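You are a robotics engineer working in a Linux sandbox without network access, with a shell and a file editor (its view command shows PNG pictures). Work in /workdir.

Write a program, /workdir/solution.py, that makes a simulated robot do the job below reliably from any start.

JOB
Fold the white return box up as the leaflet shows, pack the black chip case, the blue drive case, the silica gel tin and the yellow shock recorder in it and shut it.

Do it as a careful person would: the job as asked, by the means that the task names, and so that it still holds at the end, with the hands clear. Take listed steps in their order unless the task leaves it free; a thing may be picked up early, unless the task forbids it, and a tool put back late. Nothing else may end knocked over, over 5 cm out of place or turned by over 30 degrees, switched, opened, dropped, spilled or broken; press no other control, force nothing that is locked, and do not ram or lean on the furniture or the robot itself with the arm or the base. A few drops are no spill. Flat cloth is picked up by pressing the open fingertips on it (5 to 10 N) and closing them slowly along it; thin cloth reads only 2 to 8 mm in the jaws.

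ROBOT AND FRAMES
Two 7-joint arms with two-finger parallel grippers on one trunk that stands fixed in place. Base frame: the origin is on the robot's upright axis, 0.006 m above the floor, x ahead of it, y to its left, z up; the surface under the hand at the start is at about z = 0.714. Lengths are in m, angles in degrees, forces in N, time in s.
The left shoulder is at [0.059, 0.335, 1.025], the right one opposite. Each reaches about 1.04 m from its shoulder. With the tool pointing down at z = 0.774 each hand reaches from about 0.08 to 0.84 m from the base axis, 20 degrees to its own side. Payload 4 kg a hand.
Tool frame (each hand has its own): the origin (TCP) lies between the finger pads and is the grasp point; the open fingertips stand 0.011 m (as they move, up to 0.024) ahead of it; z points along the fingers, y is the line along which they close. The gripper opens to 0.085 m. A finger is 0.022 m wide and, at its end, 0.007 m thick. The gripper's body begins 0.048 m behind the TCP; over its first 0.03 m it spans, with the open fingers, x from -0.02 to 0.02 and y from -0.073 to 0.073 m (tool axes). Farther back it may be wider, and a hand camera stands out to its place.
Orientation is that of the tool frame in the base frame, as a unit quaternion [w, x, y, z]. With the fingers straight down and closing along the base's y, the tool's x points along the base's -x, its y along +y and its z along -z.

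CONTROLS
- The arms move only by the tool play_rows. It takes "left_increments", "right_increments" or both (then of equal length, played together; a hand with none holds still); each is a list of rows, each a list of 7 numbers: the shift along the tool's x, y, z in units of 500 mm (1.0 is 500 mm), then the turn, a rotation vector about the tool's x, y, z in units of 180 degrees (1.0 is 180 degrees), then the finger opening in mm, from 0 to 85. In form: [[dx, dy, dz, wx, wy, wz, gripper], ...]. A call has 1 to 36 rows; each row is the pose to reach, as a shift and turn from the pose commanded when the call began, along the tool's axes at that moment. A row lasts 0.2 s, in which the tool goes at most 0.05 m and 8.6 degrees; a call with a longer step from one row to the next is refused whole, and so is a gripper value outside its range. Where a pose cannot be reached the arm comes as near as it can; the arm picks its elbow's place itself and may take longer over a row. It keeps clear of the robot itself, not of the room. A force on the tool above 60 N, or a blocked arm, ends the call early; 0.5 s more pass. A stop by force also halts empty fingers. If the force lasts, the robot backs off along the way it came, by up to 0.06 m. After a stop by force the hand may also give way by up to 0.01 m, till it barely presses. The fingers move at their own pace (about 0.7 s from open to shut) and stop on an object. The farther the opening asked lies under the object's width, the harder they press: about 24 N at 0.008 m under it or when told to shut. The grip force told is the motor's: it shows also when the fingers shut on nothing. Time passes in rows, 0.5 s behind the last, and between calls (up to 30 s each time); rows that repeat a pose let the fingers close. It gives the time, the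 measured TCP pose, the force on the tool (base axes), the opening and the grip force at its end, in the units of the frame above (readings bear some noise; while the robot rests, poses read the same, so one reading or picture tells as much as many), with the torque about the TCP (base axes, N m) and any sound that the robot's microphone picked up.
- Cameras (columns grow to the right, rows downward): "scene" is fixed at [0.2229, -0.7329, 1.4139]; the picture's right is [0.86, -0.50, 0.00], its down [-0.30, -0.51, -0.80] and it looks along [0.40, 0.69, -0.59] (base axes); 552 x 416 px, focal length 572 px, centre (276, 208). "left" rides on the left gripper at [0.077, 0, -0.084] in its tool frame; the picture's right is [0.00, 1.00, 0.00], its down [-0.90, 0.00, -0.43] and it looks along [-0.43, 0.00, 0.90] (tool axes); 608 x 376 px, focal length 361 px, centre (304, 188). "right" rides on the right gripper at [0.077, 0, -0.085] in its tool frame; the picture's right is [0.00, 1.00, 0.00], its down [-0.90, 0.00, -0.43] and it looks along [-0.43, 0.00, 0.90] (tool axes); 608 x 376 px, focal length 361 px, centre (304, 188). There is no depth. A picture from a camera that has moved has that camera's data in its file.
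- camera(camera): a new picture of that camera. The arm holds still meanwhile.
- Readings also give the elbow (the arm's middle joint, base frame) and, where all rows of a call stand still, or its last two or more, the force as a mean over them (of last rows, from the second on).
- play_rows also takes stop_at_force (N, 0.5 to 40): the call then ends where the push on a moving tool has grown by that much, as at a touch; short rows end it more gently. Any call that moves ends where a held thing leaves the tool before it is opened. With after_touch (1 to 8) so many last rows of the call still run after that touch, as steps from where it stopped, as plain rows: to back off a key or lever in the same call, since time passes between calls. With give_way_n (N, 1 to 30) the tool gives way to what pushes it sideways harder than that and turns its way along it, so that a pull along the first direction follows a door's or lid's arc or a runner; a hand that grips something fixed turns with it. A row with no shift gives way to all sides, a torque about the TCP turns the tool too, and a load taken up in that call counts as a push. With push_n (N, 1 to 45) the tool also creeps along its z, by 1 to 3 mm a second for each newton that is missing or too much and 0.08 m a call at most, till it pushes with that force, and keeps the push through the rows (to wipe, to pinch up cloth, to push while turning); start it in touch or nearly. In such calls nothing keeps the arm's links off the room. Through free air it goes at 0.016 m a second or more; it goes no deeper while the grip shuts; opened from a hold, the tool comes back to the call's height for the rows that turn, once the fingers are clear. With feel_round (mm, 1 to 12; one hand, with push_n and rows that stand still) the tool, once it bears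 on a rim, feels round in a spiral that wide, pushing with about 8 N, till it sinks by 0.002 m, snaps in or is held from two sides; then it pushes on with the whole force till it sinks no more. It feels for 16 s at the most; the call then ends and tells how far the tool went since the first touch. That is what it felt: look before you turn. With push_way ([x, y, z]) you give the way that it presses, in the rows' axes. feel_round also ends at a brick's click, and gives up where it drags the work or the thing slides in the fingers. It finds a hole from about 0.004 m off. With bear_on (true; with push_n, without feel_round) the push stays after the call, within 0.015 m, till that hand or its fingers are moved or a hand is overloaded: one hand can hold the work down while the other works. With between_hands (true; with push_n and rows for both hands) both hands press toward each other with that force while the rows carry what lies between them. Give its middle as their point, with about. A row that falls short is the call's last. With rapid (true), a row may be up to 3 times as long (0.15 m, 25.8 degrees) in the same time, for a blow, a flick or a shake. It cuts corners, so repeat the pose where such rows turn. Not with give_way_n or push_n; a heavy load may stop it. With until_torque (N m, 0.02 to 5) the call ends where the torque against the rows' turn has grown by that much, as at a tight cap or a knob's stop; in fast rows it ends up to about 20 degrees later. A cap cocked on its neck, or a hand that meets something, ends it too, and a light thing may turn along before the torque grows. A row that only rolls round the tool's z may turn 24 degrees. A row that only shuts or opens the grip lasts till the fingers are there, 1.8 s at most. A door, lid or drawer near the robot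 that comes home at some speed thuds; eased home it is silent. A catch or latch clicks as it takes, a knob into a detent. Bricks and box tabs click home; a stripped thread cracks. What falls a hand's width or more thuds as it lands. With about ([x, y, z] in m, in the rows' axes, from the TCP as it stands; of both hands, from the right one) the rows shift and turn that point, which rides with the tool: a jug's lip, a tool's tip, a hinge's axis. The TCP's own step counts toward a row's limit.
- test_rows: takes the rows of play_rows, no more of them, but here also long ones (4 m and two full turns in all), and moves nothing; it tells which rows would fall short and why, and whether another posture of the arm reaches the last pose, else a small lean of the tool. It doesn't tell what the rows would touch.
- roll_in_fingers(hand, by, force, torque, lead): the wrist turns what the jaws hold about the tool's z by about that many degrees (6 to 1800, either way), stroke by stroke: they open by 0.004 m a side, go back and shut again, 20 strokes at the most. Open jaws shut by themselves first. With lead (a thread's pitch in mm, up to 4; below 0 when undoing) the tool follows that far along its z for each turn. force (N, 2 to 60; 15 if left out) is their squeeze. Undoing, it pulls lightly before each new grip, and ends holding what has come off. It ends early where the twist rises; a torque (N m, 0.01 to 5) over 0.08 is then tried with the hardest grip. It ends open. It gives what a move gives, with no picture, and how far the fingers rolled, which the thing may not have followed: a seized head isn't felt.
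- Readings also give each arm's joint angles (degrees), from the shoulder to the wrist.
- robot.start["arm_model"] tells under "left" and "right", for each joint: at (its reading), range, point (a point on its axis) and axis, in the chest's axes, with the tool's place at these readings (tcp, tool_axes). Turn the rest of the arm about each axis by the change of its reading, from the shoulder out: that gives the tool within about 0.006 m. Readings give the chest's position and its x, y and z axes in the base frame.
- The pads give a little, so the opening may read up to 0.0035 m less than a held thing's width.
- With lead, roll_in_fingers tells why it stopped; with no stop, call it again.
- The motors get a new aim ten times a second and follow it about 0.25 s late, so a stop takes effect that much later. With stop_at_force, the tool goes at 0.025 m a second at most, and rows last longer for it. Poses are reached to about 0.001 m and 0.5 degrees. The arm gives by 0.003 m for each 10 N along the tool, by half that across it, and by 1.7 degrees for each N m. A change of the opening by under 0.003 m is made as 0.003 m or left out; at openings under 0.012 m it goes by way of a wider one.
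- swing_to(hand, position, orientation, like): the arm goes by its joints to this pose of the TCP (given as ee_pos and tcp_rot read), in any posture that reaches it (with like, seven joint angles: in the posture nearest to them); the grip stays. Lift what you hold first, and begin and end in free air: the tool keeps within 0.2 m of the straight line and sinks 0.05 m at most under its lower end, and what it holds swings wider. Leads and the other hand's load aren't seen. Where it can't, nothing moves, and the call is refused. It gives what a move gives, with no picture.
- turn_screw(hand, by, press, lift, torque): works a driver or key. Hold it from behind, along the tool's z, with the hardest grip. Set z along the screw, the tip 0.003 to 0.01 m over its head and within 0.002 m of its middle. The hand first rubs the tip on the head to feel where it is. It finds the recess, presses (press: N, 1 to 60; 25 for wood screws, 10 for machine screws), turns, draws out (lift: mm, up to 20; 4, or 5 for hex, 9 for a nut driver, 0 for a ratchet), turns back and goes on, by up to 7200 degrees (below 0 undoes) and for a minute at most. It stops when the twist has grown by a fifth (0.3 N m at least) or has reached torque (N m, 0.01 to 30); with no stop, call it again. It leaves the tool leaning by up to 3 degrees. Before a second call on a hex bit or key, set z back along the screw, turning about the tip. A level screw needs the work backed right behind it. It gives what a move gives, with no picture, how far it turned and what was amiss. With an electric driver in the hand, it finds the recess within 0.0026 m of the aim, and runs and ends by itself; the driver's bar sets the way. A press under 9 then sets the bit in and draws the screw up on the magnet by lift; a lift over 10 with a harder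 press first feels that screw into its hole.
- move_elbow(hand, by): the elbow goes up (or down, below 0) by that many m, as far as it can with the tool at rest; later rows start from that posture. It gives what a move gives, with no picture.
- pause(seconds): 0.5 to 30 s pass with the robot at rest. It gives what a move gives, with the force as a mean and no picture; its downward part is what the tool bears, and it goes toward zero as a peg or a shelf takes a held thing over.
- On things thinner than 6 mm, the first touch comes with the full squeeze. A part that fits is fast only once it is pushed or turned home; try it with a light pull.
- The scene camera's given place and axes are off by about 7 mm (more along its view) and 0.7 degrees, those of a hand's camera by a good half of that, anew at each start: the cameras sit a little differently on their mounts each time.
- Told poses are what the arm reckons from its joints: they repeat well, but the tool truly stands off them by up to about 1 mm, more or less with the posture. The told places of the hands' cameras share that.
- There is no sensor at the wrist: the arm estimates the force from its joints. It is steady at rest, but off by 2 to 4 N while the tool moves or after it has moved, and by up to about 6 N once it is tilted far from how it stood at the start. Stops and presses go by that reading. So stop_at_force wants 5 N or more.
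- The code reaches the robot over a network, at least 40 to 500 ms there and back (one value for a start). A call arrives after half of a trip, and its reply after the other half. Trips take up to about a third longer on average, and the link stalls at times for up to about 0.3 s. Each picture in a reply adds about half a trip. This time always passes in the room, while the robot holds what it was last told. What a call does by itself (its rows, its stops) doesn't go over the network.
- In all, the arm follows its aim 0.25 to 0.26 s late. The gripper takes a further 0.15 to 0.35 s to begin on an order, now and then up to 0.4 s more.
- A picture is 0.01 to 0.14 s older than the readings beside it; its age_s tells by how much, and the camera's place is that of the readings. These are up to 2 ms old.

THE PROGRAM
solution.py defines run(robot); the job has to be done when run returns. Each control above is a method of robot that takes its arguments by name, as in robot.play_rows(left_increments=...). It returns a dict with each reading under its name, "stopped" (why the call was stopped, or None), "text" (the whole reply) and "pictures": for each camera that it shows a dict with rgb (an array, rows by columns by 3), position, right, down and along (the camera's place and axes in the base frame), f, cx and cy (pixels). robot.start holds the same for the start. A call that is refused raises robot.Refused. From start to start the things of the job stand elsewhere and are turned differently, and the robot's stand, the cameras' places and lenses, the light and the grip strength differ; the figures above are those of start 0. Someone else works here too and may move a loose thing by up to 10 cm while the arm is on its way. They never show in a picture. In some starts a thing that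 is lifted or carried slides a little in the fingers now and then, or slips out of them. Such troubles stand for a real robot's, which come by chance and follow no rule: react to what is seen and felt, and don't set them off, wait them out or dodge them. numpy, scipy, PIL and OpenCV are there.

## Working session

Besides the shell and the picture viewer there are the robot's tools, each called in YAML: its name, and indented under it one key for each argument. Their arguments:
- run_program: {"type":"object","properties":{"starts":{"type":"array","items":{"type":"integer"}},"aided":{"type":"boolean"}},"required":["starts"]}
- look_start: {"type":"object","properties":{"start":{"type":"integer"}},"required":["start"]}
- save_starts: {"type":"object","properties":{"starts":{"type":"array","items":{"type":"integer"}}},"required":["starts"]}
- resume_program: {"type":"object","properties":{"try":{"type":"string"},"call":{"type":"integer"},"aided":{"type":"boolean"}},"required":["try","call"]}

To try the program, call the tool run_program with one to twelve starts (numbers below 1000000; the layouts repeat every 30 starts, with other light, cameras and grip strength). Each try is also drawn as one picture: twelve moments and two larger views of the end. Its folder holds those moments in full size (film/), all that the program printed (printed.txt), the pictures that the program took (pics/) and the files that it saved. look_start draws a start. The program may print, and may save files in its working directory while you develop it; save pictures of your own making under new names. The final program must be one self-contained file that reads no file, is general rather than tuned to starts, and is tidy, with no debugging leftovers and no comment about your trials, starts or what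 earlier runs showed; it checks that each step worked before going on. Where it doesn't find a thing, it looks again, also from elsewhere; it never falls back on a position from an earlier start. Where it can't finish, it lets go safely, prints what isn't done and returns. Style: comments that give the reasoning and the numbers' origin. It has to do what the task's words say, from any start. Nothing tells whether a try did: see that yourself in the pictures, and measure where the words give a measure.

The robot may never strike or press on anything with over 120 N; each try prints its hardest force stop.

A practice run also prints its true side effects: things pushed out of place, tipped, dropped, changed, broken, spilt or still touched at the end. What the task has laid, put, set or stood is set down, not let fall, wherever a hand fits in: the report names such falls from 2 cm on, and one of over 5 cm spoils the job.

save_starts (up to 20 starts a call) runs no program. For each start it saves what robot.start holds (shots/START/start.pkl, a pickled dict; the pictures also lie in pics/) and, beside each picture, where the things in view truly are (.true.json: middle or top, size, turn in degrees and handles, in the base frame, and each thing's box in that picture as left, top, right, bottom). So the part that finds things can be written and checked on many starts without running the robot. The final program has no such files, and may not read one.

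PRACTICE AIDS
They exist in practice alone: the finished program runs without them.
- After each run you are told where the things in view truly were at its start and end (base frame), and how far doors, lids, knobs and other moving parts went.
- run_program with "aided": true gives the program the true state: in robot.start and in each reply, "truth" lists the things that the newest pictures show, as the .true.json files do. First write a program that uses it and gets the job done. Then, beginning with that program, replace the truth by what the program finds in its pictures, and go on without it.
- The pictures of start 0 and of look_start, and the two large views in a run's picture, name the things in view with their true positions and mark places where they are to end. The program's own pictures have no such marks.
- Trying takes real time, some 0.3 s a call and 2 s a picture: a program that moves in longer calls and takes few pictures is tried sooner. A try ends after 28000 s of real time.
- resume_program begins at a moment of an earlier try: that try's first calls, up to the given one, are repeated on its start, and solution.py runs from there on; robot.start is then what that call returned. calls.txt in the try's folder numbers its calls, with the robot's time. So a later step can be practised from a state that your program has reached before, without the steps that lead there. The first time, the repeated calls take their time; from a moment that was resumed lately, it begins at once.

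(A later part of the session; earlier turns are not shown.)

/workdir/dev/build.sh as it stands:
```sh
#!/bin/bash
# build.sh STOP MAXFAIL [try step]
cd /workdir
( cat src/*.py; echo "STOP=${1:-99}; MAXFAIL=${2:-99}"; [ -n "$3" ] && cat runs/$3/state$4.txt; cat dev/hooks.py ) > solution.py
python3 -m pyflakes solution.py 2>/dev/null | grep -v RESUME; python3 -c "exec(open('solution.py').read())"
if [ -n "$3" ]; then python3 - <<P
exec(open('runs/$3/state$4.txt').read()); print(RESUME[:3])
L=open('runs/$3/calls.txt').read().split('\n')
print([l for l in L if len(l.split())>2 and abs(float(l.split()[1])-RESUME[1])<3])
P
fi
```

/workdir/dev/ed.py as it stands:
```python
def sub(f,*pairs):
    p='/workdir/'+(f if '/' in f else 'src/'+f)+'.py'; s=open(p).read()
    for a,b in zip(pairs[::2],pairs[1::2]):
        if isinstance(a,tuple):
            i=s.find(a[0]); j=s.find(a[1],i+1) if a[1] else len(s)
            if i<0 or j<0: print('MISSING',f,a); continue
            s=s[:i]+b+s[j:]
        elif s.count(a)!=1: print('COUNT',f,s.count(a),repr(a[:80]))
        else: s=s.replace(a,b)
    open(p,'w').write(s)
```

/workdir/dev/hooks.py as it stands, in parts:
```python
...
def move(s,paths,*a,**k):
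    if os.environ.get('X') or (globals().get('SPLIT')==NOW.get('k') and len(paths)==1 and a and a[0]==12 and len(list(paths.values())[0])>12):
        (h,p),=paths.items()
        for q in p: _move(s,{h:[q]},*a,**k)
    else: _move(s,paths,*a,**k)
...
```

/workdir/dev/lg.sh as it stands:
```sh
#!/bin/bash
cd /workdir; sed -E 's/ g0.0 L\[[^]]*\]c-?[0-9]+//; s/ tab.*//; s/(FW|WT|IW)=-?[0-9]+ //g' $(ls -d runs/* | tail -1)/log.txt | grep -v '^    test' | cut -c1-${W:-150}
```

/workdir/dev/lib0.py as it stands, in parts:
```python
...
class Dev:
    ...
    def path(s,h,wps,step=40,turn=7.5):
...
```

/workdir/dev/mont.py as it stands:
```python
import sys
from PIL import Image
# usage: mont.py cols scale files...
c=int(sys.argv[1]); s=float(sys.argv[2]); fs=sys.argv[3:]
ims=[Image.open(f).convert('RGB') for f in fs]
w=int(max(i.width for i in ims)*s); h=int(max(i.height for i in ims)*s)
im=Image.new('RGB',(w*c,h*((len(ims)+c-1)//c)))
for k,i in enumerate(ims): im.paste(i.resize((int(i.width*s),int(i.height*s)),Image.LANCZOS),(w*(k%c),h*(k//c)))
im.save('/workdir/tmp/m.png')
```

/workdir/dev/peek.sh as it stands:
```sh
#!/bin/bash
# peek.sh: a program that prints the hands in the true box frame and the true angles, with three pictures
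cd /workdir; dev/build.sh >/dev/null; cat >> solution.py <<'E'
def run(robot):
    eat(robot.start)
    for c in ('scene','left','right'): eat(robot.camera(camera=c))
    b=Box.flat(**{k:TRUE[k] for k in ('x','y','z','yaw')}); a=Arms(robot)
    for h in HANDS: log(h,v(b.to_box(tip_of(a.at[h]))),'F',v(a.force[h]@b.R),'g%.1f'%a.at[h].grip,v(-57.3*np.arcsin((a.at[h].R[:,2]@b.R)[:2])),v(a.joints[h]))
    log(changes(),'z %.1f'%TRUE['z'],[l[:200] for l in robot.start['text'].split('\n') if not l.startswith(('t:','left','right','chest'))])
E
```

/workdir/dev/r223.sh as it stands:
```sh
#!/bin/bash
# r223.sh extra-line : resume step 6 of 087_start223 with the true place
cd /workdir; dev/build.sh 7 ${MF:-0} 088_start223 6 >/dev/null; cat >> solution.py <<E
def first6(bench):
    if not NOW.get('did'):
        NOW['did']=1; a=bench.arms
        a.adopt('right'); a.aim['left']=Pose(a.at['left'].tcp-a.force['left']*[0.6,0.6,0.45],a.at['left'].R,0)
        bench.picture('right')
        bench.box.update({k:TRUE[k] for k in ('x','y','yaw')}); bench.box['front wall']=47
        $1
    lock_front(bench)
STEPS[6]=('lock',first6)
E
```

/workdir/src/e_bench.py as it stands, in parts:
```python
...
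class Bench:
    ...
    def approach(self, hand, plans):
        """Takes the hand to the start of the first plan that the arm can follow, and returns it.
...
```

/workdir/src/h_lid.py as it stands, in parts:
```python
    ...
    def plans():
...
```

```bash
cd /workdir && cat src/a_base.py src/d_arms.py src/e_bench.py src/z_run.py
```

```text
"""Fold the white return box, pack the four parts in it and shut it.

Lengths are in mm, angles in degrees and forces in N; metres appear only where
the robot is spoken to.  The box frame has its origin on the table under the
middle of the box's floor, x toward the lid, y to the left and z up.

The card keeps only about 0.6 of the angle that a crease was bent to, and a
crease takes about 0.3 N m while the whole box weighs about 1 N.  So every
crease is bent well past where it is to stay, and one hand always holds the box
while the other works.  A hinged model of the card is fitted to the hand
cameras' pictures before and after each step.
"""
import re
from collections import namedtuple

import cv2
import numpy as np
from scipy import ndimage
from scipy.optimize import linear_sum_assignment
from scipy.spatial.distance import cdist
from scipy.spatial.transform import Rotation

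X, Y, Z = np.eye(3)
HANDS = ('left', 'right')
SIDE = {'left': 1, 'right': -1}
OTHER = {'left': 'right', 'right': 'left'}
TABLE = 714     # its stated height, from which the fit in the pictures starts


class Failed(Exception):
    """A step could not be done."""


class OutOfReach(Failed):
    """An arm could not follow its path."""


# ------------------------------------------------------------------ geometry

def vec(*values):
    return np.array(values, float)


def unit(v):
    return v / np.maximum(np.linalg.norm(v, axis=-1, keepdims=True), 1e-9)


def cos(angle):
    return np.cos(np.radians(angle))


def sin(angle):
    return np.sin(np.radians(angle))


def heading(v):
    return np.degrees(np.arctan2(v[1], v[0]))


def wrap(angle, period=360):
    return (angle + period / 2) % period - period / 2


def turn(axis, angle):
    return cv2.Rodrigues(unit(axis) * np.radians(angle))[0]


def rotation_vector(R):
    return Rotation.from_matrix(R).as_rotvec(degrees=True)


def arc(outward, angle):
    """The level direction `outward`, raised by the angle."""
    return outward * cos(angle) + Z * sin(angle)


def level(v):
    return v * [1, 1, 0]


def excess(value):
    return np.maximum(value, 0)


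def steps(first, last, step):
    """Evenly spaced values from first to last, at most step apart."""
    return np.linspace(first, last, int(np.ceil(abs(last - first) / step)) + 1)


def grid(*axes):
    return np.stack(np.meshgrid(*axes, indexing='ij'), -1).reshape(-1, len(axes))


def placed(points, places):
    """The points turned and shifted to each of the places (x, y, yaw)."""
    c, s = cos(places[:, 2:]), sin(places[:, 2:])
    x, y, z = np.asarray(points, float).T
    return np.stack([c * x - s * y + places[:, :1], s * x + c * y + places[:, 1:2],
                     z + 0 * c], -1)


# ---------------------------------------------------------------- the gripper

Pose = namedtuple('Pose', 'tcp R grip')
FINGER_WIDTH, FINGER_THICKNESS = 22, 7
OPEN = 85


def tip_ahead(grip):
    """The fingertips swing forward from 11 to 24 mm past the TCP as they close."""
    return np.interp(grip, [0, 20, 35, 50, 65, 75, 85], [24, 23.8, 22.7, 20.7, 17.5, 14.7, 11])


def tip_of(pose):
    return pose.tcp + pose.R[:, 2] * tip_ahead(pose.grip)


def shifted(pose, by):
    return pose._replace(tcp=pose.tcp + by)


def opened(pose, grip):
    return pose._replace(grip=grip)


def backed(pose, distance):
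    return shifted(pose, -distance * pose.R[:, 2])


def dip(R):
    """How far the lower corner of a leaning fingertip lies below its middle."""
    return FINGER_WIDTH / 2 * abs(R[2, 0])


def tool(camera, lean=0 * X):
    """Tool axes for fingers that point down, with the hand's camera on the given side.

    The hand's body leans toward `lean`, by as many degrees as that is long.
    """
    angle = np.linalg.norm(lean)
    z = -Z * cos(angle) - unit(lean) * sin(angle)
    x = unit(camera - z * (camera @ z))
    return np.column_stack([x, np.cross(z, x), z])


def hand_balls(pose, with_body):
    """Centres and radii of balls that together cover a hand."""
    tip, half = tip_ahead(pose.grip), pose.grip / 2
    balls = [(x, half + out, tip - back, radius) for x in (-6, 6)
             for out, back, radius in ((4, 4, 8), (6, 16, 10), (7, 30, 11), (12, 46, 16))]
    balls += [(0, 52, -62, 24)]
    if with_body:
        balls += [(0, 0, z, 50) for z in (-85, -135, -190, -250, -310)] + [(68, 25, -100, 34)]
    balls = np.array([(x, k * y, z, r) for x, y, z, r in balls for k in (1, -1)])
    return pose.tcp + balls[:, :3] @ pose.R.T, balls[:, 3]


# ------------------------------------------------------------------- the arms

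SHOULDER = {hand: vec(59, 335 * k, 1025) for hand, k in SIDE.items()}
WRIST = 310                 # from the TCP back to the wrist, by the arm's model
REACH = 235, 720            # from the shoulder to the wrist, with the elbow folded and nearly straight
CAMERA = vec(77, 0, -84)    # the hand's camera in tool axes
CAMERA_TILT = 25.5


def wrist_of(pose):
    return backed(pose, WRIST).tcp


def stretch(hand, pose):
    return np.linalg.norm(wrist_of(pose) - SHOULDER[hand])


def in_reach(hand, pose):
    return REACH[0] < stretch(hand, pose) < REACH[1]


def strain(hand, wrists):
    """How far these places of the wrist lie outside easy reach, or too near the trunk."""
    distance = np.linalg.norm(wrists - SHOULDER[hand], axis=-1)
    spare = np.minimum(distance - REACH[0] - 5, REACH[1] - distance)
    return excess(25 - spare) / 2 + 6 * excess(10 - spare) + excess(220 - wrists[..., 0])


def lean_and_roll(hand, pose, last_joint=0):
    """The tool's lean as a rotation vector, and its camera's heading once it stands upright.

    The last joint ends where the camera points at the elbow, about 20 degrees
    outside the shoulder, so the heading is counted from the opposite side.
    """
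    lean = unit(np.cross(-Z, pose.R[:, 2])) * np.arccos(np.clip(-pose.R[2, 2], -1, 1))
    near = heading(pose.tcp - SHOULDER[hand]) - (20 + last_joint) * SIDE[hand]
    return lean, near + wrap(heading(pose.R[:, 0] @ cv2.Rodrigues(lean)[0]) - near)


def crossing(hand, first, last, last_joint):
    """Poses along a straight line, rolling the way that the last joint allows."""
    (lean, roll), (last_lean, last_roll) = lean_and_roll(hand, first, last_joint), lean_and_roll(hand, last)
    count = 2 + int(max(abs(last_roll - roll) / 45, np.linalg.norm(last.tcp - first.tcp) / 50))
    return [Pose(first.tcp + t * (last.tcp - first.tcp),
                 cv2.Rodrigues(lean + t * (last_lean - lean))[0]
                 @ turn(Z, roll + t * (last_roll - roll)) @ tool(X),
                 last.grip if t else first.grip) for t in np.linspace(0, 1, count)]


class Arms:
    """Moves the hands.  `at` holds their measured poses, `aim` the commanded ones.

    The arms are soft (about 2 N a mm downward), so a steady push is an aim
    that lies some millimetres inside the work.
    """

    def __init__(self, robot):
        self.robot, self.clicks = robot, 0
        self.take(robot.start)
        self.aim = dict(self.at)

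    def take(self, reply):
        self.at = {hand: Pose(1000 * np.array(reply[hand + '_ee_pos']),
                              Rotation.from_quat(np.roll(reply[hand + '_tcp_rot'], -1)).as_matrix(),
                              np.clip(1000 * reply[hand + '_gripper_width'], 0, OPEN))
                   for hand in HANDS}
        self.force = {hand: np.array(reply[hand + '_wrist_force']) for hand in HANDS}
        self.joints = {hand: reply[hand + '_joint angles'] for hand in HANDS}
        self.elbow = {hand: 1000 * np.array(reply[hand + '_elbow']) for hand in HANDS}
        self.clicks += reply['text'].count('click')

    def is_twisted(self, hand):
        """Whether the elbow has sunk below the shoulder, or the wrist has flipped over."""
        return self.elbow[hand][2] < SHOULDER[hand][2] - 25 or self.joints[hand][5] < -45

    def adopt(self, hand):
        self.aim[hand] = opened(self.at[hand], self.aim[hand].grip)

    def rows(self, paths):
        def row(aim, pose):
            return vec(*(pose.tcp - aim.tcp) @ aim.R / 500, *rotation_vector(aim.R.T @ pose.R) / 180,
                       pose.grip).tolist()

        return {hand + '_increments': [row(self.aim[hand], pose) for pose in path[:36]]
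                for hand, path in paths.items()}

    def can(self, hand, path):
        sample = [path[int(k)] for k in np.unique(np.linspace(0, len(path) - 1, 36).round())]
        return 'fall short' not in self.robot.test_rows(**self.rows({hand: sample}))['text']

    def fill_in(self, paths, step):
        """The paths cut into rows of at most step mm and 8 degrees, in time with each other."""
        filled = {hand: [self.aim[hand]] for hand in paths}
        for goals in zip(*paths.values()):
            legs = [(path, path[-1], goal, rotation_vector(path[-1].R.T @ goal.R))
                    for path, goal in zip(filled.values(), goals)]
            count = 1 + int(max(max(np.linalg.norm(goal.tcp - first.tcp) / step, np.linalg.norm(swing) / 8)
                                for _, first, goal, swing in legs))
            for path, first, goal, swing in legs:
                path += [Pose(first.tcp + t * (goal.tcp - first.tcp),
                              first.R @ turn(swing, t * np.linalg.norm(swing)), goal.grip)
                         for t in np.arange(1, count + 1) / count]
        return {hand: path[1:] for hand, path in filled.items()}

    def move(self, paths, step=40, carrying=False, **options):
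        """Moves the hands through their paths, at most step mm in each 0.2 s.

        The robot also reports a lost load when card slides off an empty
        finger, which is a failure only when something is being carried.
        A stop takes the push off both hands, so the idle one has to press anew.
        """
        while all(paths.values()):
            paths = self.fill_in(paths, step)
            reply = self.robot.play_rows(**self.rows(paths), **options)
            self.take(reply)
            trouble = reply['stopped'] or ('out of reach' if 'out of reach' in reply['text'] else '')
            row = re.search(r'row (\d+)', trouble)
            done = int(row.group(1)) if row else 36
            idle = {hand: [aim] for hand, aim in self.aim.items() if hand not in paths}
            self.aim.update({hand: path[:done][-1] for hand, path in paths.items()})
            if trouble:
                for hand in HANDS if reply['stopped'] else paths:
                    self.adopt(hand)
                if carrying or 'left the tool' not in trouble:
                    raise Failed(trouble) if reply['stopped'] else OutOfReach(trouble)
                if idle:
                    self.move(idle, 5)
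            paths = {hand: path[done - bool(trouble):] for hand, path in paths.items()}

    def grip(self, hand, width):
        self.move({hand: [opened(self.aim[hand], width)] * 3})

    def holds(self, hand):
        return self.at[hand].grip > self.aim[hand].grip + 1.5

    def bear(self, hand, force, free):
        """Shifts the aim till the work pushes back with that force; `free` was read out of touch."""
        for _ in range(3):
            lacking = force - (self.force[hand] - free)
            if np.linalg.norm(lacking) > 5:
                self.move({hand: [shifted(self.aim[hand], -lacking * [0.6, 0.6, 0.4])]}, 4)
            if self.force[hand][2] - free[2] < 0.4 * force[2]:
                raise Failed(f'the {hand} fingertips do not bear on the card')

    def swing(self, hand, pose):
        """Goes to the pose in a posture with the elbow high."""
        self.take(self.robot.swing_to(
            hand=hand, position=(pose.tcp / 1000).tolist(), like=[-20, 25, -50, 65, 20, 80, 50],
            orientation=np.roll(Rotation.from_matrix(pose.R).as_quat(), 1).tolist()))
        self.adopt(hand)

    def wait(self, seconds):
        self.take(self.robot.pause(seconds=seconds))


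# ------------------------------------------------- looking and getting about

class Bench:
    """What is known about the table, the box and the parts, and how the hands get about there."""

    def __init__(self, robot):
        self.robot, self.arms = robot, Arms(robot)
        self.mounts = self.box = self.table = self.holder = None
        self.parts, self.packed, self.locked = {}, {}, {}

    def toward_shoulder(self, hand, point=0 * X):
        """The level direction from a point to the hand's shoulder, both in the box frame."""
        return unit(level(self.box.to_box(SHOULDER[hand]) - point))

    def route(self, hand, pose):
        """Up, across at the lowest height that clears the card, and down to the pose."""
        for height in self.box['z'] + steps(90, 330, 40):
            ends = [shifted(end, excess(height - tip_of(end)[2]) * Z) for end in (self.arms.aim[hand], pose)]
            across = crossing(hand, *ends, self.arms.joints[hand][-1])
            if self.box.gap(across) > 15:
                break
        return across + [pose]

    def approach(self, hand, plans):
        """Takes the hand to the start of the first plan that the arm can follow, and returns it.

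        A plan is a list of paths.  An elbow that has drifted may rule them all
        out; then the arm takes a fresh posture high above the card and tries again.
        """
        plans = [plan for plan in plans if all(in_reach(hand, pose) for pose in sum(plan, []))]
        for afresh in (self.arms.is_twisted(hand), True):
            if afresh and plans:
                self.unwind(hand)
            for plan in plans:
                route = self.route(hand, plan[0][0])
                if self.arms.can(hand, route + sum(plan, [])):
                    try:
                        self.arms.move({hand: route})
                    except OutOfReach:
                        break
                    self.arms.adopt(hand)
                    return plan
        raise Failed(f'the {hand} arm cannot get there')

    def unwind(self, hand):
        k, aim, height = SIDE[hand], self.arms.aim[hand], self.box.rim()[:, 0, 2].max() + 110
        self.arms.move({hand: [shifted(aim, excess(height - aim.tcp[2]) * Z)]})
        self.arms.swing(hand, Pose(vec(450, 300 * k, height + 60), tool(-k * Y, 20 * k * Y), aim.grip))

    def release(self):
        """Takes the holding finger off the floor, gently so that the card doesn't jump."""
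        if self.holder:
            hand, self.holder = self.holder, None
            self.arms.move({hand: [opened(shifted(self.arms.at[hand], 8 * Z), 0)]}, 7)
            self.park(hand)

    def park(self, hand, *points):
        """Puts the hand on its own side of the box, 300 mm from the points where the other one will go."""
        k = SIDE[hand]
        spots = [vec(x, self.box['y'] + k * y, self.box['z'] + 240)
                 for y in (260, 200, 330, 400, 470, 540) for x in (420, 500, 340)]
        spots.sort(key=lambda spot: max((excess(300 - np.linalg.norm(level(spot - point))) for point in points),
                                        default=0))
        self.approach(hand, ([[Pose(spot, tool(-k * Y, 20 * k * Y), self.arms.aim[hand].grip)]] for spot in spots[:6]))

    def hold(self, hand, spot, brace):
        """Pins the floor to the table with one shut hand.

        It presses with 40 N, and with 8 N toward `brace`, from where the other hand will push.
        """
        def plans():
            for lean in (0, -12, -24, 12):
                for camera in (-side, side):
                    R = tool(camera, 24 * side + lean * X)
                    poses = [self.box.pose(spot + (CARD + dip(R) + z) * Z, R) for z in (12, 0, -8)]
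                    yield [poses[:1], poses[1:]]

        arms, side = self.arms, SIDE[hand] * Y
        if self.holder != OTHER[hand]:
            self.park(OTHER[hand])
        self.release()
        _, press = self.approach(hand, plans())
        free = arms.force[hand]
        arms.move({hand: press}, 6)
        self.holder = hand
        arms.bear(hand, 38 * Z - 8 * self.box.R @ brace, free)
        self.box['z'] = tip_of(arms.at[hand])[2] - dip(press[0].R) - CARD + 0.6

    def picture(self, hand):
        return View(self.robot.camera(camera=hand)['pictures'][hand], hand, self.arms.at, self.mounts[hand])

    def view(self, hand, target, offset, rolls=(0, 30, -30, 60, 90, 135)):
        """A picture of the target from `offset` away (box frame), or from as near there as can be."""
        def plans():
            for way in (0, 60, 120, 200):
                eye = target + offset + way * home
                along = unit(target - eye)
                for roll in rolls:
                    side = turn(Z, roll * SIDE[hand]) @ (-SIDE[hand] * Y)
                    up = unit(side - along * (side @ along))
                    R = self.box.R @ np.column_stack([up, np.cross(along, up), along]) @ turn(Y, CAMERA_TILT)
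                    pose = Pose(self.box.to_base(eye) - R @ CAMERA, R, OPEN)
                    if self.box.gap([pose]) > 20:
                        yield [[pose]]

        home = self.toward_shoulder(hand, target + offset)
        self.approach(hand, plans())
        return self.picture(hand)

    def locate(self, views, *unsure):
        """Fits the box to the views, first near its known place and then within 110 mm of it.

        Each of `unsure` gives the ranges of creases that have moved and are searched together.
        """
        moved = [name for ranges in unsure for name in ranges]
        sure = [name for name in PANELS if not any(name in carried_by(crease) for crease in moved)]
        near, wide = [(15, 15, 4, 9, 2), (1.5, 5, 0.6, 5, 1.2)], [(110, 37, 30, 25, 4)]
        # A search by the sure panels alone must not count on the others to hide them.
        unfolded = self.box.but({name: low for ranges in unsure for name, (low, _) in ranges.items()})
        best, found = FOUND, None
        for box, searches, panels in ((self.box, near, PANELS), (unfolded, wide + near, sure),
                                      (self.box, wide + near, PANELS)):
            for span, count, swing, turns, blur in searches:
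                around = grid(*[np.linspace(-span, span, count)] * 2, np.linspace(-swing, swing, turns))
                box = search_place(box, views, box.place + around, blur, panels)
            box = box.but({name: self.box[name] for name in moved})
            for ranges in unsure:
                box = search_angles(box, views, ranges, sum((carried_by(name, moved) for name in ranges), []))
            bent = {name: 5 if name in moved else 2 for name in CREASES
                    if abs(box[name]) > 5 and name not in self.locked}
            box = fit(box, views, {'x': 5, 'y': 5, 'yaw': 2, **bent})
            if support(box, views) > best:
                best, found = support(box, views), box
            if best > SURE:
                break
        self.box = found or self.box
        return bool(found)

    def look(self, hand, target, offset, *unsure):
        """Looks at the box; where that fails, again from high over the whole of it."""
        first = self.view(hand, target, offset)
        if not (self.locate([first], *unsure)
                or self.locate([first, self.view(hand, 50 * X, vec(-40, 60 * SIDE[hand], 400))], *unsure)):
            raise Failed('the box is not found')
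        return first

    def expect(self, name, low, high):
        if not low <= self.box[name] <= high:
            raise Failed(f'the {name} stands at {self.box[name]:.0f} degrees')

    def note_parts(self, views):
        """Notes where the parts are, and tells which ones the views show."""
        sightings = {name: find_part(part, views, self.box.origin + PART_HEIGHT * Z, 480)
                     for name, part in PARTS.items()}
        seen = {name: sighting for name, sighting in sightings.items() if sighting}
        self.parts.update(seen)
        return seen

    def lies_on(self, name, panel):
        """Whether the part lies on that panel, which is flat on the table."""
        outline, at = PANELS[panel].outline, level(self.box.to_box(self.parts[name].at))
        return ((outline.min(0) <= at) & (at <= outline.max(0))).all()

    def gap_to_parts(self, points, names=PARTS):
        """How far the points lie, seen from above, from the nearest of these parts."""
        gaps = np.full(points.shape[:-1], 1000.0)
        for name, sighting in self.parts.items():
            if name in names:
                off = abs((points - sighting.at) @ turn(Z, sighting.yaw))[..., :2] - vec(*PARTS[name][:2]) / 2
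                gaps = np.minimum(gaps, np.linalg.norm(excess(off), axis=-1) - excess(-off.max(-1)))
        return gaps

    def crowding(self, pose, but):
        """How near the hand comes to the card, the other parts and whatever else is on the table.

        The heights of those other things aren't known, so they count less higher up.
        """
        balls, radii = hand_balls(pose, with_body=True)
        heights, gaps = balls[:, 2] - radii - self.box['z'], self.gap_to_parts(balls, set(PARTS) - {but})
        return (excess(6 - self.box.gap([pose]))
                + excess(6 + radii - gaps)[heights < PART_HEIGHT + 6].max(initial=0)
                + (excess(radii - self.table.clearance(balls)) * np.interp(heights, [30, 60], [1, 0.1])).max())

    def cost_of_places(self, places, wrists, overhang):
        """How badly each place (x, y, yaw) suits the box, counting the way there.

        `wrists` tells for each hand where in the box frame its wrist has to get to.
        """
        rim = self.box.to_box(self.box.rim()[::9, 0])
        cost = 0.1 * np.linalg.norm((places - self.box.place) * [1, 1, 2], axis=1)
        cost += 4 * excess(-overhang - self.table.margin(placed(PANELS['floor'].outline, places)).min(1))
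        cost += 2 * excess(20 - self.table.short_of_board(placed(rim, places)).min(1))
        for share in (1 / 3, 2 / 3, 1):
            points = placed(rim, self.box.place + share * (places - self.box.place))
            cost += 10 * excess(15 * share - self.table.clearance(points).min(1))
        return cost + sum(strain(hand, placed(points, places) + self.box['z'] * Z).max(1)
                          for hand, points in wrists.items())


# -------------------------------------------------------------------- the job

ATTEMPTS = 4
# The leaflet's order, with the packing before the lid comes up.  Each step starts from a
# fresh look or a firm grip and checks its own result, so it can be tried again as it is.
STEPS = [
    ('finding the flat box', find_blank),
    ('folding the right side', fold_side, 'right'),
    ('folding the left side', fold_side, 'left'),
    ('folding the left ears', fold_ears, 'left'),
    ('folding the right ears', fold_ears, 'right'),
    ('raising the front wall', raise_front),
    ('locking the front wall', lock_front),
    *((f'packing the {name}', pack, name) for name in PARTS),
    ('raising the back wall and the lid', raise_lid),
    ('folding the wings and the flap', bend_wings_and_flap),
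    ('shutting the lid', shut_lid),
]


def let_go(bench):
    """Takes all push off the hands, opens them if they grip, and draws them back."""
    arms, bench.holder = bench.arms, None
    arms.move({hand: [opened(arms.at[hand], arms.aim[hand].grip)] for hand in HANDS}, 5)
    for hand in HANDS:
        if 1.5 < arms.at[hand].grip < 24 or arms.holds(hand):
            arms.grip(hand, min(arms.at[hand].grip + 20, OPEN))
        if bench.box and bench.box.gap([arms.at[hand]]) < 40:
            arms.move({hand: [backed(arms.aim[hand], 60)]}, 15)
    if bench.box:
        for hand in HANDS:
            bench.park(hand)


def attempt(bench, step, *details):
    """Runs the step and tells whether it worked."""
    try:
        step(bench, *details)
        return True
    except (Failed, bench.robot.Refused) as trouble:
        print('Trouble:', trouble)
        return False


def work(bench, todo):
    """Goes through the steps, letting go of everything after each failed attempt."""
    for k, (name, *step) in enumerate(todo):
        for _ in range(ATTEMPTS):
            if attempt(bench, *step):
                break
            attempt(bench, let_go)
        else:
            print('Not done:', ', '.join(name for name, *_ in todo[k:]))
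            return
    print('The box is folded, packed and shut.')


def run(robot):
    work(Bench(robot), STEPS)
```

```bash
cd /workdir && cat dev/hooks.py; sed -n 120,185p runs/087_start235/calls.txt | cut -c1-150; cat runs/087_start235/printed.txt
```

```text
# ======== development hooks
import pickle, base64, zlib, traceback, time, os
np.set_printoptions(precision=1, suppress=True, linewidth=200)
SH={'left side':'LS','right side':'RS','left front ear':'LFE','right front ear':'RFE','left back ear':'LBE','right back ear':'RBE','front wall':'FW','wall top':'WT','inner wall':'IW','back wall':'BW','lid':'LID','left wing':'LW','right wing':'RW','flap':'FL'}
TRUE={}; SEEN={}; NOW={'t':0,'n':0,'pic':0}; B=[None]; THINGS={}
def log(*a):
    with open('log.txt','a') as f: print(*a,file=f)
def v(a,n=0): return '['+' '.join(f'{x:.{n}f}' for x in a)+']'
def eat(r):
    NOW['t']=r.get('t',NOW['t']); fresh=set()
    for t in r.get('truth',[]):
        n=t['name'].replace('white return box','').replace('lid wing','wing').replace('lid flap','flap').strip()
        if n in SH: TRUE[n]=t['now']; fresh.add(n)
        elif n=='': TRUE.update(x=t['centre'][0]*1e3,y=t['centre'][1]*1e3,z=(t['centre'][2]+sum(t['foot_top_z']))/3*1e3-1.5,yaw=wrap(t['yaw']+90),tilt=t['tilt'])
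        else: THINGS[n]=t
    NOW['fresh']=fresh
    if 'left_joint angles' in r: NOW['j']={h:r[h+'_joint angles'] for h in HANDS}
def changes():
    o=''
    for n,x in TRUE.items():
        if n!='z' and abs(x-SEEN.get(n,0))>1.5: o+=f"{SH.get(n,n)}={x:.0f} "; SEEN[n]=x
    if NOW.get('k')==6 and all(n in TRUE for n in ('front wall','wall top','inner wall')):
        a=np.cumsum([TRUE[n] for n in ('front wall','wall top','inner wall')])
        q=vec(-HALF_X,0,1.5)+WALL*arc(-X,a[0])+WALL_TOP*arc(-X,a[1])+(INNER_WALL+3)*arc(-X,a[2])
        o+=' | '+v([TRUE[n] for n in ('front wall','wall top','inner wall')],1)+' tab'+v(q[::2],1)+('' if {'front wall','wall top','inner wall'}<=NOW['fresh'] else ' stale:'+''.join(SH[n] for n in ('front wall','wall top','inner wall') if n not in NOW['fresh']))
    return o
class Proxy:
    def __init__(s,r): s.r=r; s.start=r.start; s.Refused=r.Refused; eat(r.start)
    def __getattr__(s,name):
        def call(**kw):
            r=getattr(s.r,name)(**kw); NOW['n']+=1
            if name=='test_rows':
                if 'short' in r['text']: log('    test',r['text'].replace(' hand would fall short','').replace(' at its end (1 is at the shoulder)','')[:100],v(NOW['j'][list(kw)[0][:-11]]))
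                return r
            eat(r); o=f"  {NOW['t']:.0f}s "
            if name=='camera':
                NOW['pic']+=1; o+=f"pic{NOW['pic']} {kw['camera']} "
            elif B[0].box:
                b=B[0].box
                for h in HANDS:
                    if h+'_increments' in kw or r.get('stopped'):
                        p=Pose(1000*np.array(r[h+'_ee_pos']),Rotation.from_quat(np.roll(r[h+'_tcp_rot'],-1)).as_matrix(),1000*r[h+'_gripper_width'])
                        o+=f"{h[0]}{v(b.to_box(tip_of(p)))} F{v(r[h+'_wrist_force']@b.R)} g{p.grip:.{int(p.grip<12)}f} L{v(-57.3*np.arcsin((p.R[:,2]@b.R)[:2]))}c{heading(p.R[:,0]@b.R):.0f} "
                        J=r[h+'_joint angles']; E=1000*r[h+'_elbow'][2]
                        open('joints.txt','a').write(f"{NOW['t']} {NOW.get('k')} {h} {E:.0f} {stretch(h,p):.0f} {v(J)} {v(p.tcp)} {v(p.R[:,2],2)} {v(p.R[:,0],2)}\n")
                        if E<1000 or abs(J[6])>158 or 'out of reach' in r['text']: o+=f"E{E:.0f} J{v(J)} "
            ex=[l[:220] for l in r['text'].split('\n') if name!='camera' and not l.startswith(('t:','left_','right_','chest','left joints','right joints','stops so far'))]
            log(o+changes(),*ex)
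            return r
        return call
_locate=Bench.locate
def locate(s,views,*groups):
    before=s.box; t0=time.process_time(); ok=_locate(s,views,*groups); unsure={n:x for g in groups for n,x in g.items()}
    if TRUE:
        log('  LOOK',ok,'sup %.2f'%support(s.box,views),'err',v([s.box[k]-TRUE[k] for k in('x','y','z','yaw')],1),*[f"{SH[n]} {s.box[n]:.0f}/{TRUE[n]:.0f}"+'!'*int(abs(s.box[n]-TRUE[n])>4) for n in NOW['fresh'] if n in unsure or abs(s.box[n]-TRUE[n])>4],'%.1fs'%(time.process_time()-t0))
    else: log('  LOOK',ok,'sup %.2f'%support(s.box,views),v(s.box.place),*[f"{SH[n]} {s.box[n]:.0f}" for n in unsure])
    pickle.dump(dict(views=[x.raw for x in views],before=dict(before),after=dict(s.box),true=dict(TRUE),unsure=unsure,things=THINGS,mounts=s.mounts),open(f"look{NOW['pic']:03d}.pkl",'wb'))
    return ok
Bench.locate=locate
_vinit=View.__init__
def vinit(s,picture,hand,poses,mount):
    _vinit(s,picture,hand,poses,mount); s.raw=(picture,hand,{h:tuple(p) for h,p in poses.items()})
View.__init__=vinit
_note=Bench.note_parts
def note(s,views,*a):
    seen=_note(s,views,*a)
    log('  PARTS',*[f"{n[:5]} {x.score:.2f}{v(s.box.to_box(x.at)[:2])}"+(f"e{np.linalg.norm(x.at[:2]-1e3*np.array(THINGS[n]['centre'][:2])):.0f}" if n in THINGS else '') for n,x in seen.items()])
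    pickle.dump(dict(views=[x.raw for x in views],after=dict(s.box),true=dict(TRUE),things=THINGS,mounts=s.mounts),open(f"parts{NOW['pic']:03d}.pkl",'wb'))
    return seen
Bench.note_parts=note
def plain(o):
    if isinstance(o,(Pose,Sighting)): return ('@',type(o).__name__,[plain(x) for x in o])
    if isinstance(o,Box): return ('@','Box',dict(o))
    if isinstance(o,(Bench,Arms,Table)): return ('#',type(o).__name__,{k:plain(x) for k,x in vars(o).items() if k!='robot'})
    if isinstance(o,dict): return {k:plain(x) for k,x in o.items()}
    if isinstance(o,np.ndarray): return ('A',str(o.dtype),(o.round() if o.size>1000 else o).tolist())
    if isinstance(o,np.generic): return o.item()
    return o
def rich(o):
    if isinstance(o,dict): return {k:rich(x) for k,x in o.items()}
    if isinstance(o,tuple) and o and isinstance(o[0],str):
        if o[0]=='A': return np.array(o[2],o[1])
        if o[0]=='@': return Box(o[2]) if o[1]=='Box' else globals()[o[1]](*map(rich,o[2]))
        if o[0]=='#':
            x=object.__new__(globals()[o[1]]); vars(x).update(rich(o[2])); return x
    return o
_attempt=attempt
def attempt(bench,step,*d):
    k=[i for i,s in enumerate(STEPS) if tuple(s[1:])==(step,*d)]
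    if k:
        k=NOW['k']=k[0]
        if not os.path.exists(f'state{k}.txt'): open(f'state{k}.txt','w').write('RESUME='+repr((k,NOW['t'],NOW['n'],base64.b64encode(zlib.compress(pickle.dumps(plain(bench))))))+'\n')
        if k>=STOP: raise SystemExit
        log(f"== {k} {STEPS[k][0]} t={NOW['t']}")
    def wrapped(*a):
        try: step(*a)
        except (Failed,bench.robot.Refused) as e:
            log('FAILED',step.__name__,*d,e); NOW['fails']=NOW.get('fails',0)+1
            if NOW['fails']>MAXFAIL: raise SystemExit
            raise
    return _attempt(bench,wrapped,*d)
def run(robot):
    robot=Proxy(robot); k=0
    if robot.start.get('t',1)>0:
        k,NOW['t'],NOW['n'],blob=RESUME; b=rich(pickle.loads(zlib.decompress(base64.b64decode(blob)))); b.robot=b.arms.robot=robot
        if globals().get('FRESH'): b.arms=Arms(robot); b.holder=None
        was=dict(b.arms.at); b.arms.take({**robot.start,'text':''})
        if globals().get('RELOOK'):
            for h in HANDS: b.arms.aim[h]=Pose(b.arms.at[h].tcp+b.arms.aim[h].tcp-was[h].tcp,b.arms.at[h].R,b.arms.aim[h].grip)
            B[0]=b; b.locate([b.picture('right')],{'front wall': (0, 96), 'inner wall': (-10, 100)})
        for n,x in vars(Bench(robot)).items(): vars(b).setdefault(n,x)
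    else: b=Bench(robot)
    B[0]=b
    try: work(b,STEPS[k:]); log('END',NOW['t'])
    except SystemExit: log('STOP',NOW['t'])
    except Exception: log('CRASH',traceback.format_exc())
    if not os.path.exists(f'state{len(STEPS)}.txt'): open(f'state{len(STEPS)}.txt','w').write('RESUME='+repr((len(STEPS),NOW['t'],NOW['n'],base64.b64encode(zlib.compress(pickle.dumps(plain(b))))))+'\n')
_move=Arms.move
def move(s,paths,*a,**k):
    if os.environ.get('X') or (globals().get('SPLIT')==NOW.get('k') and len(paths)==1 and a and a[0]==12 and len(list(paths.values())[0])>12):
        (h,p),=paths.items()
        for q in p: _move(s,{h:[q]},*a,**k)
    else: _move(s,paths,*a,**k)
Arms.move=move
120 287.3 s test_rows
121 291.0 s play_rows
122 292.7 s play_rows
123 294.0 s play_rows
124 295.0 s play_rows
125 295.9 s play_rows
126 296.1 s test_rows
127 298.5 s play_rows
128 298.7 s camera
129 305.1 s test_rows
130 308.3 s play_rows
131 312.9 s play_rows
132 314.5 s play_rows
133 316.2 s play_rows
134 316.4 s test_rows
135 319.4 s play_rows
136 319.6 s test_rows
137 323.3 s play_rows
138 324.5 s test_rows
139 325.7 s play_rows
140 325.9 s test_rows
141 329.6 s play_rows
142 331.1 s play_rows
143 332.3 s play_rows
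144 333.4 s play_rows
145 333.6 s test_rows
146 335.9 s play_rows
147 336.1 s camera
148 343.2 s test_rows
149 346.1 s play_rows
150 354.0 s play_rows
151 356.5 s play_rows
152 361.4 s play_rows
153 370.1 s pause
154 372.5 s play_rows
155 372.7 s test_rows
156 375.4 s play_rows
157 375.6 s camera
158 381.9 s test_rows
159 382.1 s test_rows
160 384.3 s play_rows
161 391.3 s play_rows
162 392.2 s play_rows
163 393.9 s play_rows
164 395.4 s play_rows
165 395.6 s test_rows
166 399.1 s play_rows
167 399.3 s test_rows
168 401.9 s play_rows
169 402.1 s test_rows
170 404.4 s play_rows
171 404.6 s camera
172 415.6 s test_rows
173 417.9 s play_rows
174 418.1 s test_rows
175 421.9 s play_rows
176 423.6 s play_rows
177 425.0 s play_rows
178 426.1 s play_rows
179 427.0 s play_rows
180 427.2 s test_rows
181 432.2 s play_rows
182 439.9 s play_rows
183 441.6 s play_rows
184 441.8 s test_rows
185 445.5 s play_rows
Trouble: stopped in row 20 (left hand): the force on the tool passed its limit at 60 N (the readings are from after the stop); the commanded pose is now the measured one
Trouble: stopped in row 32 (right hand): the force on the tool passed its limit at 68 N (the readings are from after the stop); the commanded pose is now the measured one
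Trouble: the yellow shock recorder is not in the jaws
The box is folded, packed and shut.
```

```bash
cd /workdir && dev/peek.sh && echo ok
```

```text
ok
```

resume_program:
  try: "087_start235"
  call: 130
  aided: true

```text
start 235: the program ran to its end; ended at 309 s after 3 calls; force stops 0; side effects: rb box is still touched; picture: runs/092_start235/film.png
truly, at the start (base frame, m): white return box middle [0.47, 0.092, 0.723], turned -65.0 degrees; black chip case middle [0.416, -0.175, 0.73], turned -61.0 degrees; white return box inside top [0.472, 0.093, 0.724], turned -65.0 degrees; blue drive case middle [0.503, -0.124, 0.73], turned 20.0 degrees; silica gel tin middle [0.647, -0.091, 0.73], turned 100.0 degrees; yellow shock recorder middle [0.743, -0.01, 0.73], turned -72.0 degrees; white return box back wall middle [0.572, 0.14, 0.723], turned to -0.0 degrees (shut 90.0, open 0.0); white return box left back ear middle [0.517, 0.254, 0.723], turned to 0.0 degrees (shut 90.0, open 0.0); white return box left side middle [0.416, 0.207, 0.723], turned to 0.0 degrees (shut 90.0, open 0.0); white return box lid middle [0.669, 0.185, 0.723], turned to 0.0 degrees (shut 90.0, open 0.0); white return box left lid wing middle [0.622, 0.293, 0.723], turned to 0.0 degrees (shut 90.0, open 0.0); white return box right back ear middle [0.626, 0.025, 0.723], turned to 0.0 degrees (shut 90.0, open 0.0); white return box right side middle [0.525, -0.023, 0.723], turned to 0.0 degrees (shut 90.0, open 0.0); white return box front wall middle [0.369, 0.044, 0.723], turned to -0.0 degrees (shut 90.0, open 0.0); white return box left front ear middle [0.314, 0.159, 0.723], turned to -0.0 degrees (shut 90.0, open 0.0); white return box right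 front ear middle [0.423, -0.071, 0.723], turned to -0.0 degrees (shut 90.0, open 0.0)
truly, at the end (base frame, m): white return box middle [0.461, 0.098, 0.723], turned -64.0 degrees; black chip case middle [0.416, -0.175, 0.73], turned -61.0 degrees; white return box inside top [0.462, 0.099, 0.724], turned -64.0 degrees; blue drive case middle [0.503, -0.124, 0.73], turned 20.0 degrees; silica gel tin middle [0.647, -0.091, 0.73], turned 100.0 degrees; yellow shock recorder middle [0.743, -0.01, 0.73], turned -72.0 degrees; white return box inner wall middle [0.308, 0.024, 0.723], turned to 0.0 degrees (shut 90.0, open 0.0); white return box left back ear middle [0.503, 0.198, 0.747], turned to 92.8 degrees (shut 90.0, open 0.0); white return box wall top middle [0.334, 0.036, 0.723], turned to 0.0 degrees (shut 90.0, open 0.0); white return box back wall middle [0.562, 0.147, 0.723], turned to 0.0 degrees (shut 90.0, open 0.0); white return box left side middle [0.417, 0.188, 0.748], turned to 91.9 degrees (shut 90.0, open 0.0); white return box front wall middle [0.36, 0.049, 0.723], turned to -0.0 degrees (shut 90.0, open 0.0); white return box right back ear middle [0.565, 0.068, 0.747], turned to 94.6 degrees (shut 90.0, open 0.0); white return box left front ear middle [0.355, 0.126, 0.747], turned to 90.7 degrees (shut 90.0, open 0.0); white return box right side middle [0.505, 0.007, 0.748], turned to 91.9 degrees (shut 90.0, open 0.0); white return box right front ear middle [0.418, -0.002, 0.747], turned to 91.8 degrees (shut 90.0, open 0.0)
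truly, parts that move: white return box back wall turns from 90 (shut) to 0 (open) degrees: -0 at the start, -0 to -0 on the way, 0 at the end; white return box left back ear turns from 90 (shut) to 0 (open) degrees: 0 at the start, -68 to 159.3 on the way, 92.8 at the end; white return box left side turns from 90 (shut) to 0 (open) degrees: 0 at the start, 0 to 157.6 on the way, 91.9 at the end; white return box lid turns from 90 (shut) to 0 (open) degrees: 0 at the start, 0 to 0 on the way, -0 at the end; white return box left lid wing turns from 90 (shut) to 0 (open) degrees: 0 at the start, 0 to 0 on the way, 0 at the end; white return box right back ear turns from 90 (shut) to 0 (open) degrees: 0 at the start, -71.4 to 162 on the way, 94.6 at the end; white return box right side turns from 90 (shut) to 0 (open) degrees: 0 at the start, 0 to 158.7 on the way, 91.9 at the end; white return box front wall turns from 90 (shut) to 0 (open) degrees: -0 at the start, -0 to 0.1 on the way, -0 at the end
```

```bash
cd /workdir && d=$(ls -d runs/* | tail -1); cat $d/log.txt; ls $d/pics | head; python3 dev/mont.py 3 1 $d/pics/*.png
```

```text
left [40 8 7] F [4 2 37] g0.0 [-2 25] [-6 47 -26 120 7 -1 47]
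right [-185 40 11] F [0 3 -0] g29.5 [-10 0] [42 46 -34 116 66 33 -9]
x=461 y=98 yaw=26 LBE=93 LS=92 RBE=95 LFE=91 RS=92 RFE=92  z 721.2 []
164_scene.json
164_scene.png
165_left.json
165_left.png
166_right.json
166_right.png
```

```bash
cd /workdir && python3 - <<'E'
import sys; sys.path.insert(0,'dev')
from ed import sub
sub('f_tray', """    bench.arms.move({'right': bench.approach('right', plans())[0]}, 12)
    if np.linalg""", """    # Creases yield with time: at 10 mm a second a stiff wall keeps up with its softer leaf.
    bench.arms.move({'right': bench.approach('right', plans())[0]}, 2)
    if np.linalg""")
E
ls runs/088_start223 | head -30; dev/r223.sh "pass"
```

```text
calls.txt
film
film.png
joints.txt
log.txt
look007.pkl
look008.pkl
look009.pkl
look010.pkl
look011.pkl
look012.pkl
look013.pkl
look014.pkl
look015.pkl
look016.pkl
parts006.pkl
parts007.pkl
parts008.pkl
parts009.pkl
parts010.pkl
parts011.pkl
parts012.pkl
parts013.pkl
parts014.pkl
parts015.pkl
pics
printed.txt
solution.py
state0.txt
state1.txt
```

resume_program:
  try: "087_start223"
  call: 168
  aided: true

```text
start 223: the program ran to its end; ended at 444 s after 8 calls; force stops 0; side effects: rb box is still touched; rb box inner is still touched; picture: runs/093_start223/film.png
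truly, at the start (base frame, m): white return box middle [0.502, -0.002, 0.719], turned -29.0 degrees; black chip case middle [0.652, -0.205, 0.726], turned -30.0 degrees; white return box inside top [0.503, -0.001, 0.721], turned -29.0 degrees; blue drive case middle [0.705, -0.131, 0.726], turned -58.0 degrees; silica gel tin middle [0.762, -0.054, 0.726], turned -61.0 degrees; yellow shock recorder middle [0.811, 0.036, 0.727], turned -49.0 degrees; white return box right front ear middle [0.56, -0.162, 0.719], turned to -0.0 degrees (shut 90.0, open 0.0); white return box inner wall middle [0.421, -0.151, 0.719], turned to -0.0 degrees (shut 90.0, open 0.0); white return box wall top middle [0.435, -0.126, 0.719], turned to -0.0 degrees (shut 90.0, open 0.0); white return box front wall middle [0.449, -0.101, 0.719], turned to -0.0 degrees (shut 90.0, open 0.0); white return box left back ear middle [0.445, 0.157, 0.719], turned to 0.0 degrees (shut 90.0, open 0.0); white return box left lid wing middle [0.507, 0.249, 0.719], turned to 0.0 degrees (shut 90.0, open 0.0); white return box right side middle [0.614, -0.063, 0.719], turned to 0.0 degrees (shut 90.0, open 0.0); white return box back wall middle [0.556, 0.096, 0.719], turned to -0.0 degrees (shut 90.0, open 0.0); white return box lid middle [0.608, 0.19, 0.719], turned to -0.0 degrees (shut 90.0, open 0.0); white return box left front ear middle [0.337, -0.04, 0.719], turned to -0.0 degrees (shut 90.0, open 0.0)
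truly, at the end (base frame, m): white return box middle [0.477, 0.007, 0.719], turned -31.0 degrees; black chip case middle [0.652, -0.205, 0.726], turned -30.0 degrees; white return box inside top [0.478, 0.009, 0.721], turned -31.0 degrees; silica gel tin middle [0.762, -0.054, 0.726], turned -61.0 degrees; white return box inner wall middle [0.435, -0.063, 0.77], turned to 111.5 degrees (shut 90.0, open 0.0); white return box left back ear middle [0.456, 0.113, 0.744], turned to 95.6 degrees (shut 90.0, open 0.0); white return box right side middle [0.563, -0.044, 0.745], turned to 91.9 degrees (shut 90.0, open 0.0); white return box wall top middle [0.423, -0.083, 0.77], turned to 8.7 degrees (shut 90.0, open 0.0); white return box back wall middle [0.535, 0.104, 0.719], turned to 0.0 degrees (shut 90.0, open 0.0); white return box front wall middle [0.428, -0.075, 0.743], turned to 68.8 degrees (shut 90.0, open 0.0); white return box left side middle [0.391, 0.059, 0.745], turned to 91.7 degrees (shut 90.0, open 0.0); white return box right back ear middle [0.58, 0.04, 0.744], turned to 94.8 degrees (shut 90.0, open 0.0); white return box left front ear middle [0.373, -0.027, 0.744], turned to 90.5 degrees (shut 90.0, open 0.0); white return box lid middle [0.59, 0.196, 0.719], turned to -0.0 degrees (shut 90.0, open 0.0); white return box left lid wing middle [0.491, 0.258, 0.719], turned to -0.0 degrees (shut 90.0, open 0.0); white return box right lid wing middle [0.692, 0.139, 0.719], turned to 0.0 degrees (shut 90.0, open 0.0)
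truly, parts that move: white return box right front ear turns from 90 (shut) to 0 (open) degrees: -0 at the start, -0 to 91.8 on the way, 91.8 at the end; white return box inner wall turns from 90 (shut) to 0 (open) degrees: -0 at the start, -0 to 111.5 on the way, 111.5 at the end; white return box wall top turns from 90 (shut) to 0 (open) degrees: -0 at the start, -0 to 11.6 on the way, 8.7 at the end; white return box front wall turns from 90 (shut) to 0 (open) degrees: -0 at the start, -0 to 69.9 on the way, 68.8 at the end; white return box left back ear turns from 90 (shut) to 0 (open) degrees: 0 at the start, 0 to 95.7 on the way, 95.6 at the end; white return box left lid wing turns from 90 (shut) to 0 (open) degrees: 0 at the start, 0 to 0 on the way, -0 at the end; white return box right side turns from 90 (shut) to 0 (open) degrees: 0 at the start, 0 to 91.9 on the way, 91.9 at the end; white return box back wall turns from 90 (shut) to 0 (open) degrees: -0 at the start, -0 to -0 on the way, 0 at the end
```

```bash
cd /workdir && dev/lg.sh
```

```text
== 6 lock t=360.4
  360s pic1 right x=477 y=9 yaw=59 LBE=96 LS=92 RBE=95 RS=92 LFE=91 RFE=92  | [41.8 2.3 22.7]
  415s r[-173 -45 112] F[-0 2 1]  | [41.8 2.3 22.7]
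  423s r[-139 -45 79] F[-3 1 3]  | [28.0 11.6 60.5]
  431s r[-82 -45 69] F[-2 2 5]  | [58.1 11.1 93.8]
  438s r[-53 -45 64] F[-1 3 3]  | [69.9 8.7 100.2]
  444s r[-48 -45 48] F[11 1 27] y=7  | [68.8 8.7 111.5]
FAILED first6 the inner leaf has not gone down
STOP 443.6
```

```bash
cd /workdir && for r in 089 090 091; do d=$(ls -d runs/${r}_*); echo $d; sed -E 's/ g0.0 L\[[^]]*\]c-?[0-9]+//; s/ tab.*//; s/(FW|WT|IW)=-?[0-9]+ //g' $d/log.txt | grep -v '^    test' | cut -c1-130 | head -40; done
```

```text
runs/089_start223
left [35 10 7] F [8 3 39] g0.0 [-1 25] [6 54 -44 120 112 36 -105]
right [-172 -47 114] F [1 -0 0] g0.0 [-0 -30] [-22 60 -61 88 24 74 110]
x=477 y=8 yaw=59 LBE=96 LS=92 RBE=95 RS=92 LFE=91 RFE=92  z 717.8 []
runs/090_start223
left [35 10 7] F [8 2 38] g0.0 [-1 25] [6 54 -44 120 112 36 -105]
right [-49 -45 48] F [4 2 30] g0.0 [-0 -30] [-6 71 -56 69 26 74 109]
x=477 y=8 yaw=59 RFE=92 LBE=96 RS=92 LS=92 RBE=95 LFE=93  z 717.8 []
runs/091_start223
== 6 lock t=360.4
  360s pic1 right x=477 y=9 yaw=59 LBE=96 LS=92 RBE=95 RS=92 LFE=91 RFE=92  | [41.8 2.3 22.7]
  415s r[-172 -45 113] F[0 2 -0]  | [41.8 2.3 22.7]
  416s r[-173 -44 112] F[-1 1 0]  | [41.8 2.3 22.7]
  418s r[-154 -44 67] F[-1 2 0]  | [44.5 4.0 28.6]
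  419s r[-146 -44 74] F[-0 1 -0]  | [50.2 3.8 27.0]
  420s r[-136 -45 80] F[-0 3 1]  | [55.8 3.7 26.8]
  420s r[-127 -45 83] F[-2 1 1]  | [61.3 3.7 26.8]
  421s r[-117 -44 86] F[-1 1 -0]  | [67.7 3.8 26.8]
  422s r[-108 -44 84] F[-5 1 1]  | [71.7 5.7 30.8]
  423s r[-99 -45 81] F[-2 -0 2]  | [76.8 6.5 32.6]
  424s r[-92 -45 77] F[-3 2 4]  | [83.8 6.6 32.6]
  425s r[-86 -44 73] F[-2 0 6]  | [90.4 6.4 32.0]
  426s r[-85 -45 72] F[-4 1 9]  | [90.5 8.4 34.5]
  427s r[-83 -45 71] F[-6 2 11]  | [90.6 10.8 37.5]
  428s r[-82 -45 70] F[-7 3 14]  | [90.6 13.8 41.0]
  429s r[-80 -45 68] F[-7 3 16] LFE=94 RFE=94  | [90.7 20.4 44.5]
  430s r[-78 -45 66] F[-4 3 16]  | [90.7 33.2 44.9]
  431s r[-77 -45 64] F[-2 2 20]  | [90.6 47.5 41.6]
  432s r[-77 -45 66] F[-5 0 7]  | [90.7 41.3 34.8]
  433s r[-69 -44 73] F[-1 2 2]  | [90.6 33.0 32.2]
  434s r[-62 -44 78] F[-2 3 0]  | [90.6 31.9 31.6]
  435s r[-60 -44 74] F[-3 3 3]  | [90.6 36.0 34.5]
  436s r[-58 -45 71] F[-4 2 4]  | [90.6 39.8 37.5]
  436s r[-56 -45 67] F[-3 2 6]  | [90.6 43.4 40.6]
  437s r[-54 -45 64] F[-2 -0 5]  | [90.6 47.4 43.1]
  438s r[-52 -45 59] F[-3 2 8]  | [90.6 53.9 45.0]
  439s r[-52 -45 55] F[-0 4 6]  | [90.6 60.2 45.3]
  440s r[-52 -45 51] F[-2 2 8] LFE=92 RFE=92  | [90.5 65.8 46.8]
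  441s r[-52 -45 46] F[1 1 6]  | [90.5 71.4 49.3]
  442s r[-52 -45 42] F[-0 1 7]  | [90.5 79.4 48.7]
  443s r[-54 -45 36] F[2 1 4] LFE=91  | [87.6 89.5 47.5]
  444s r[-56 -45 33] F[3 1 6] RFE=90  | [88.4 96.5 47.6]
STOP 443.9
```

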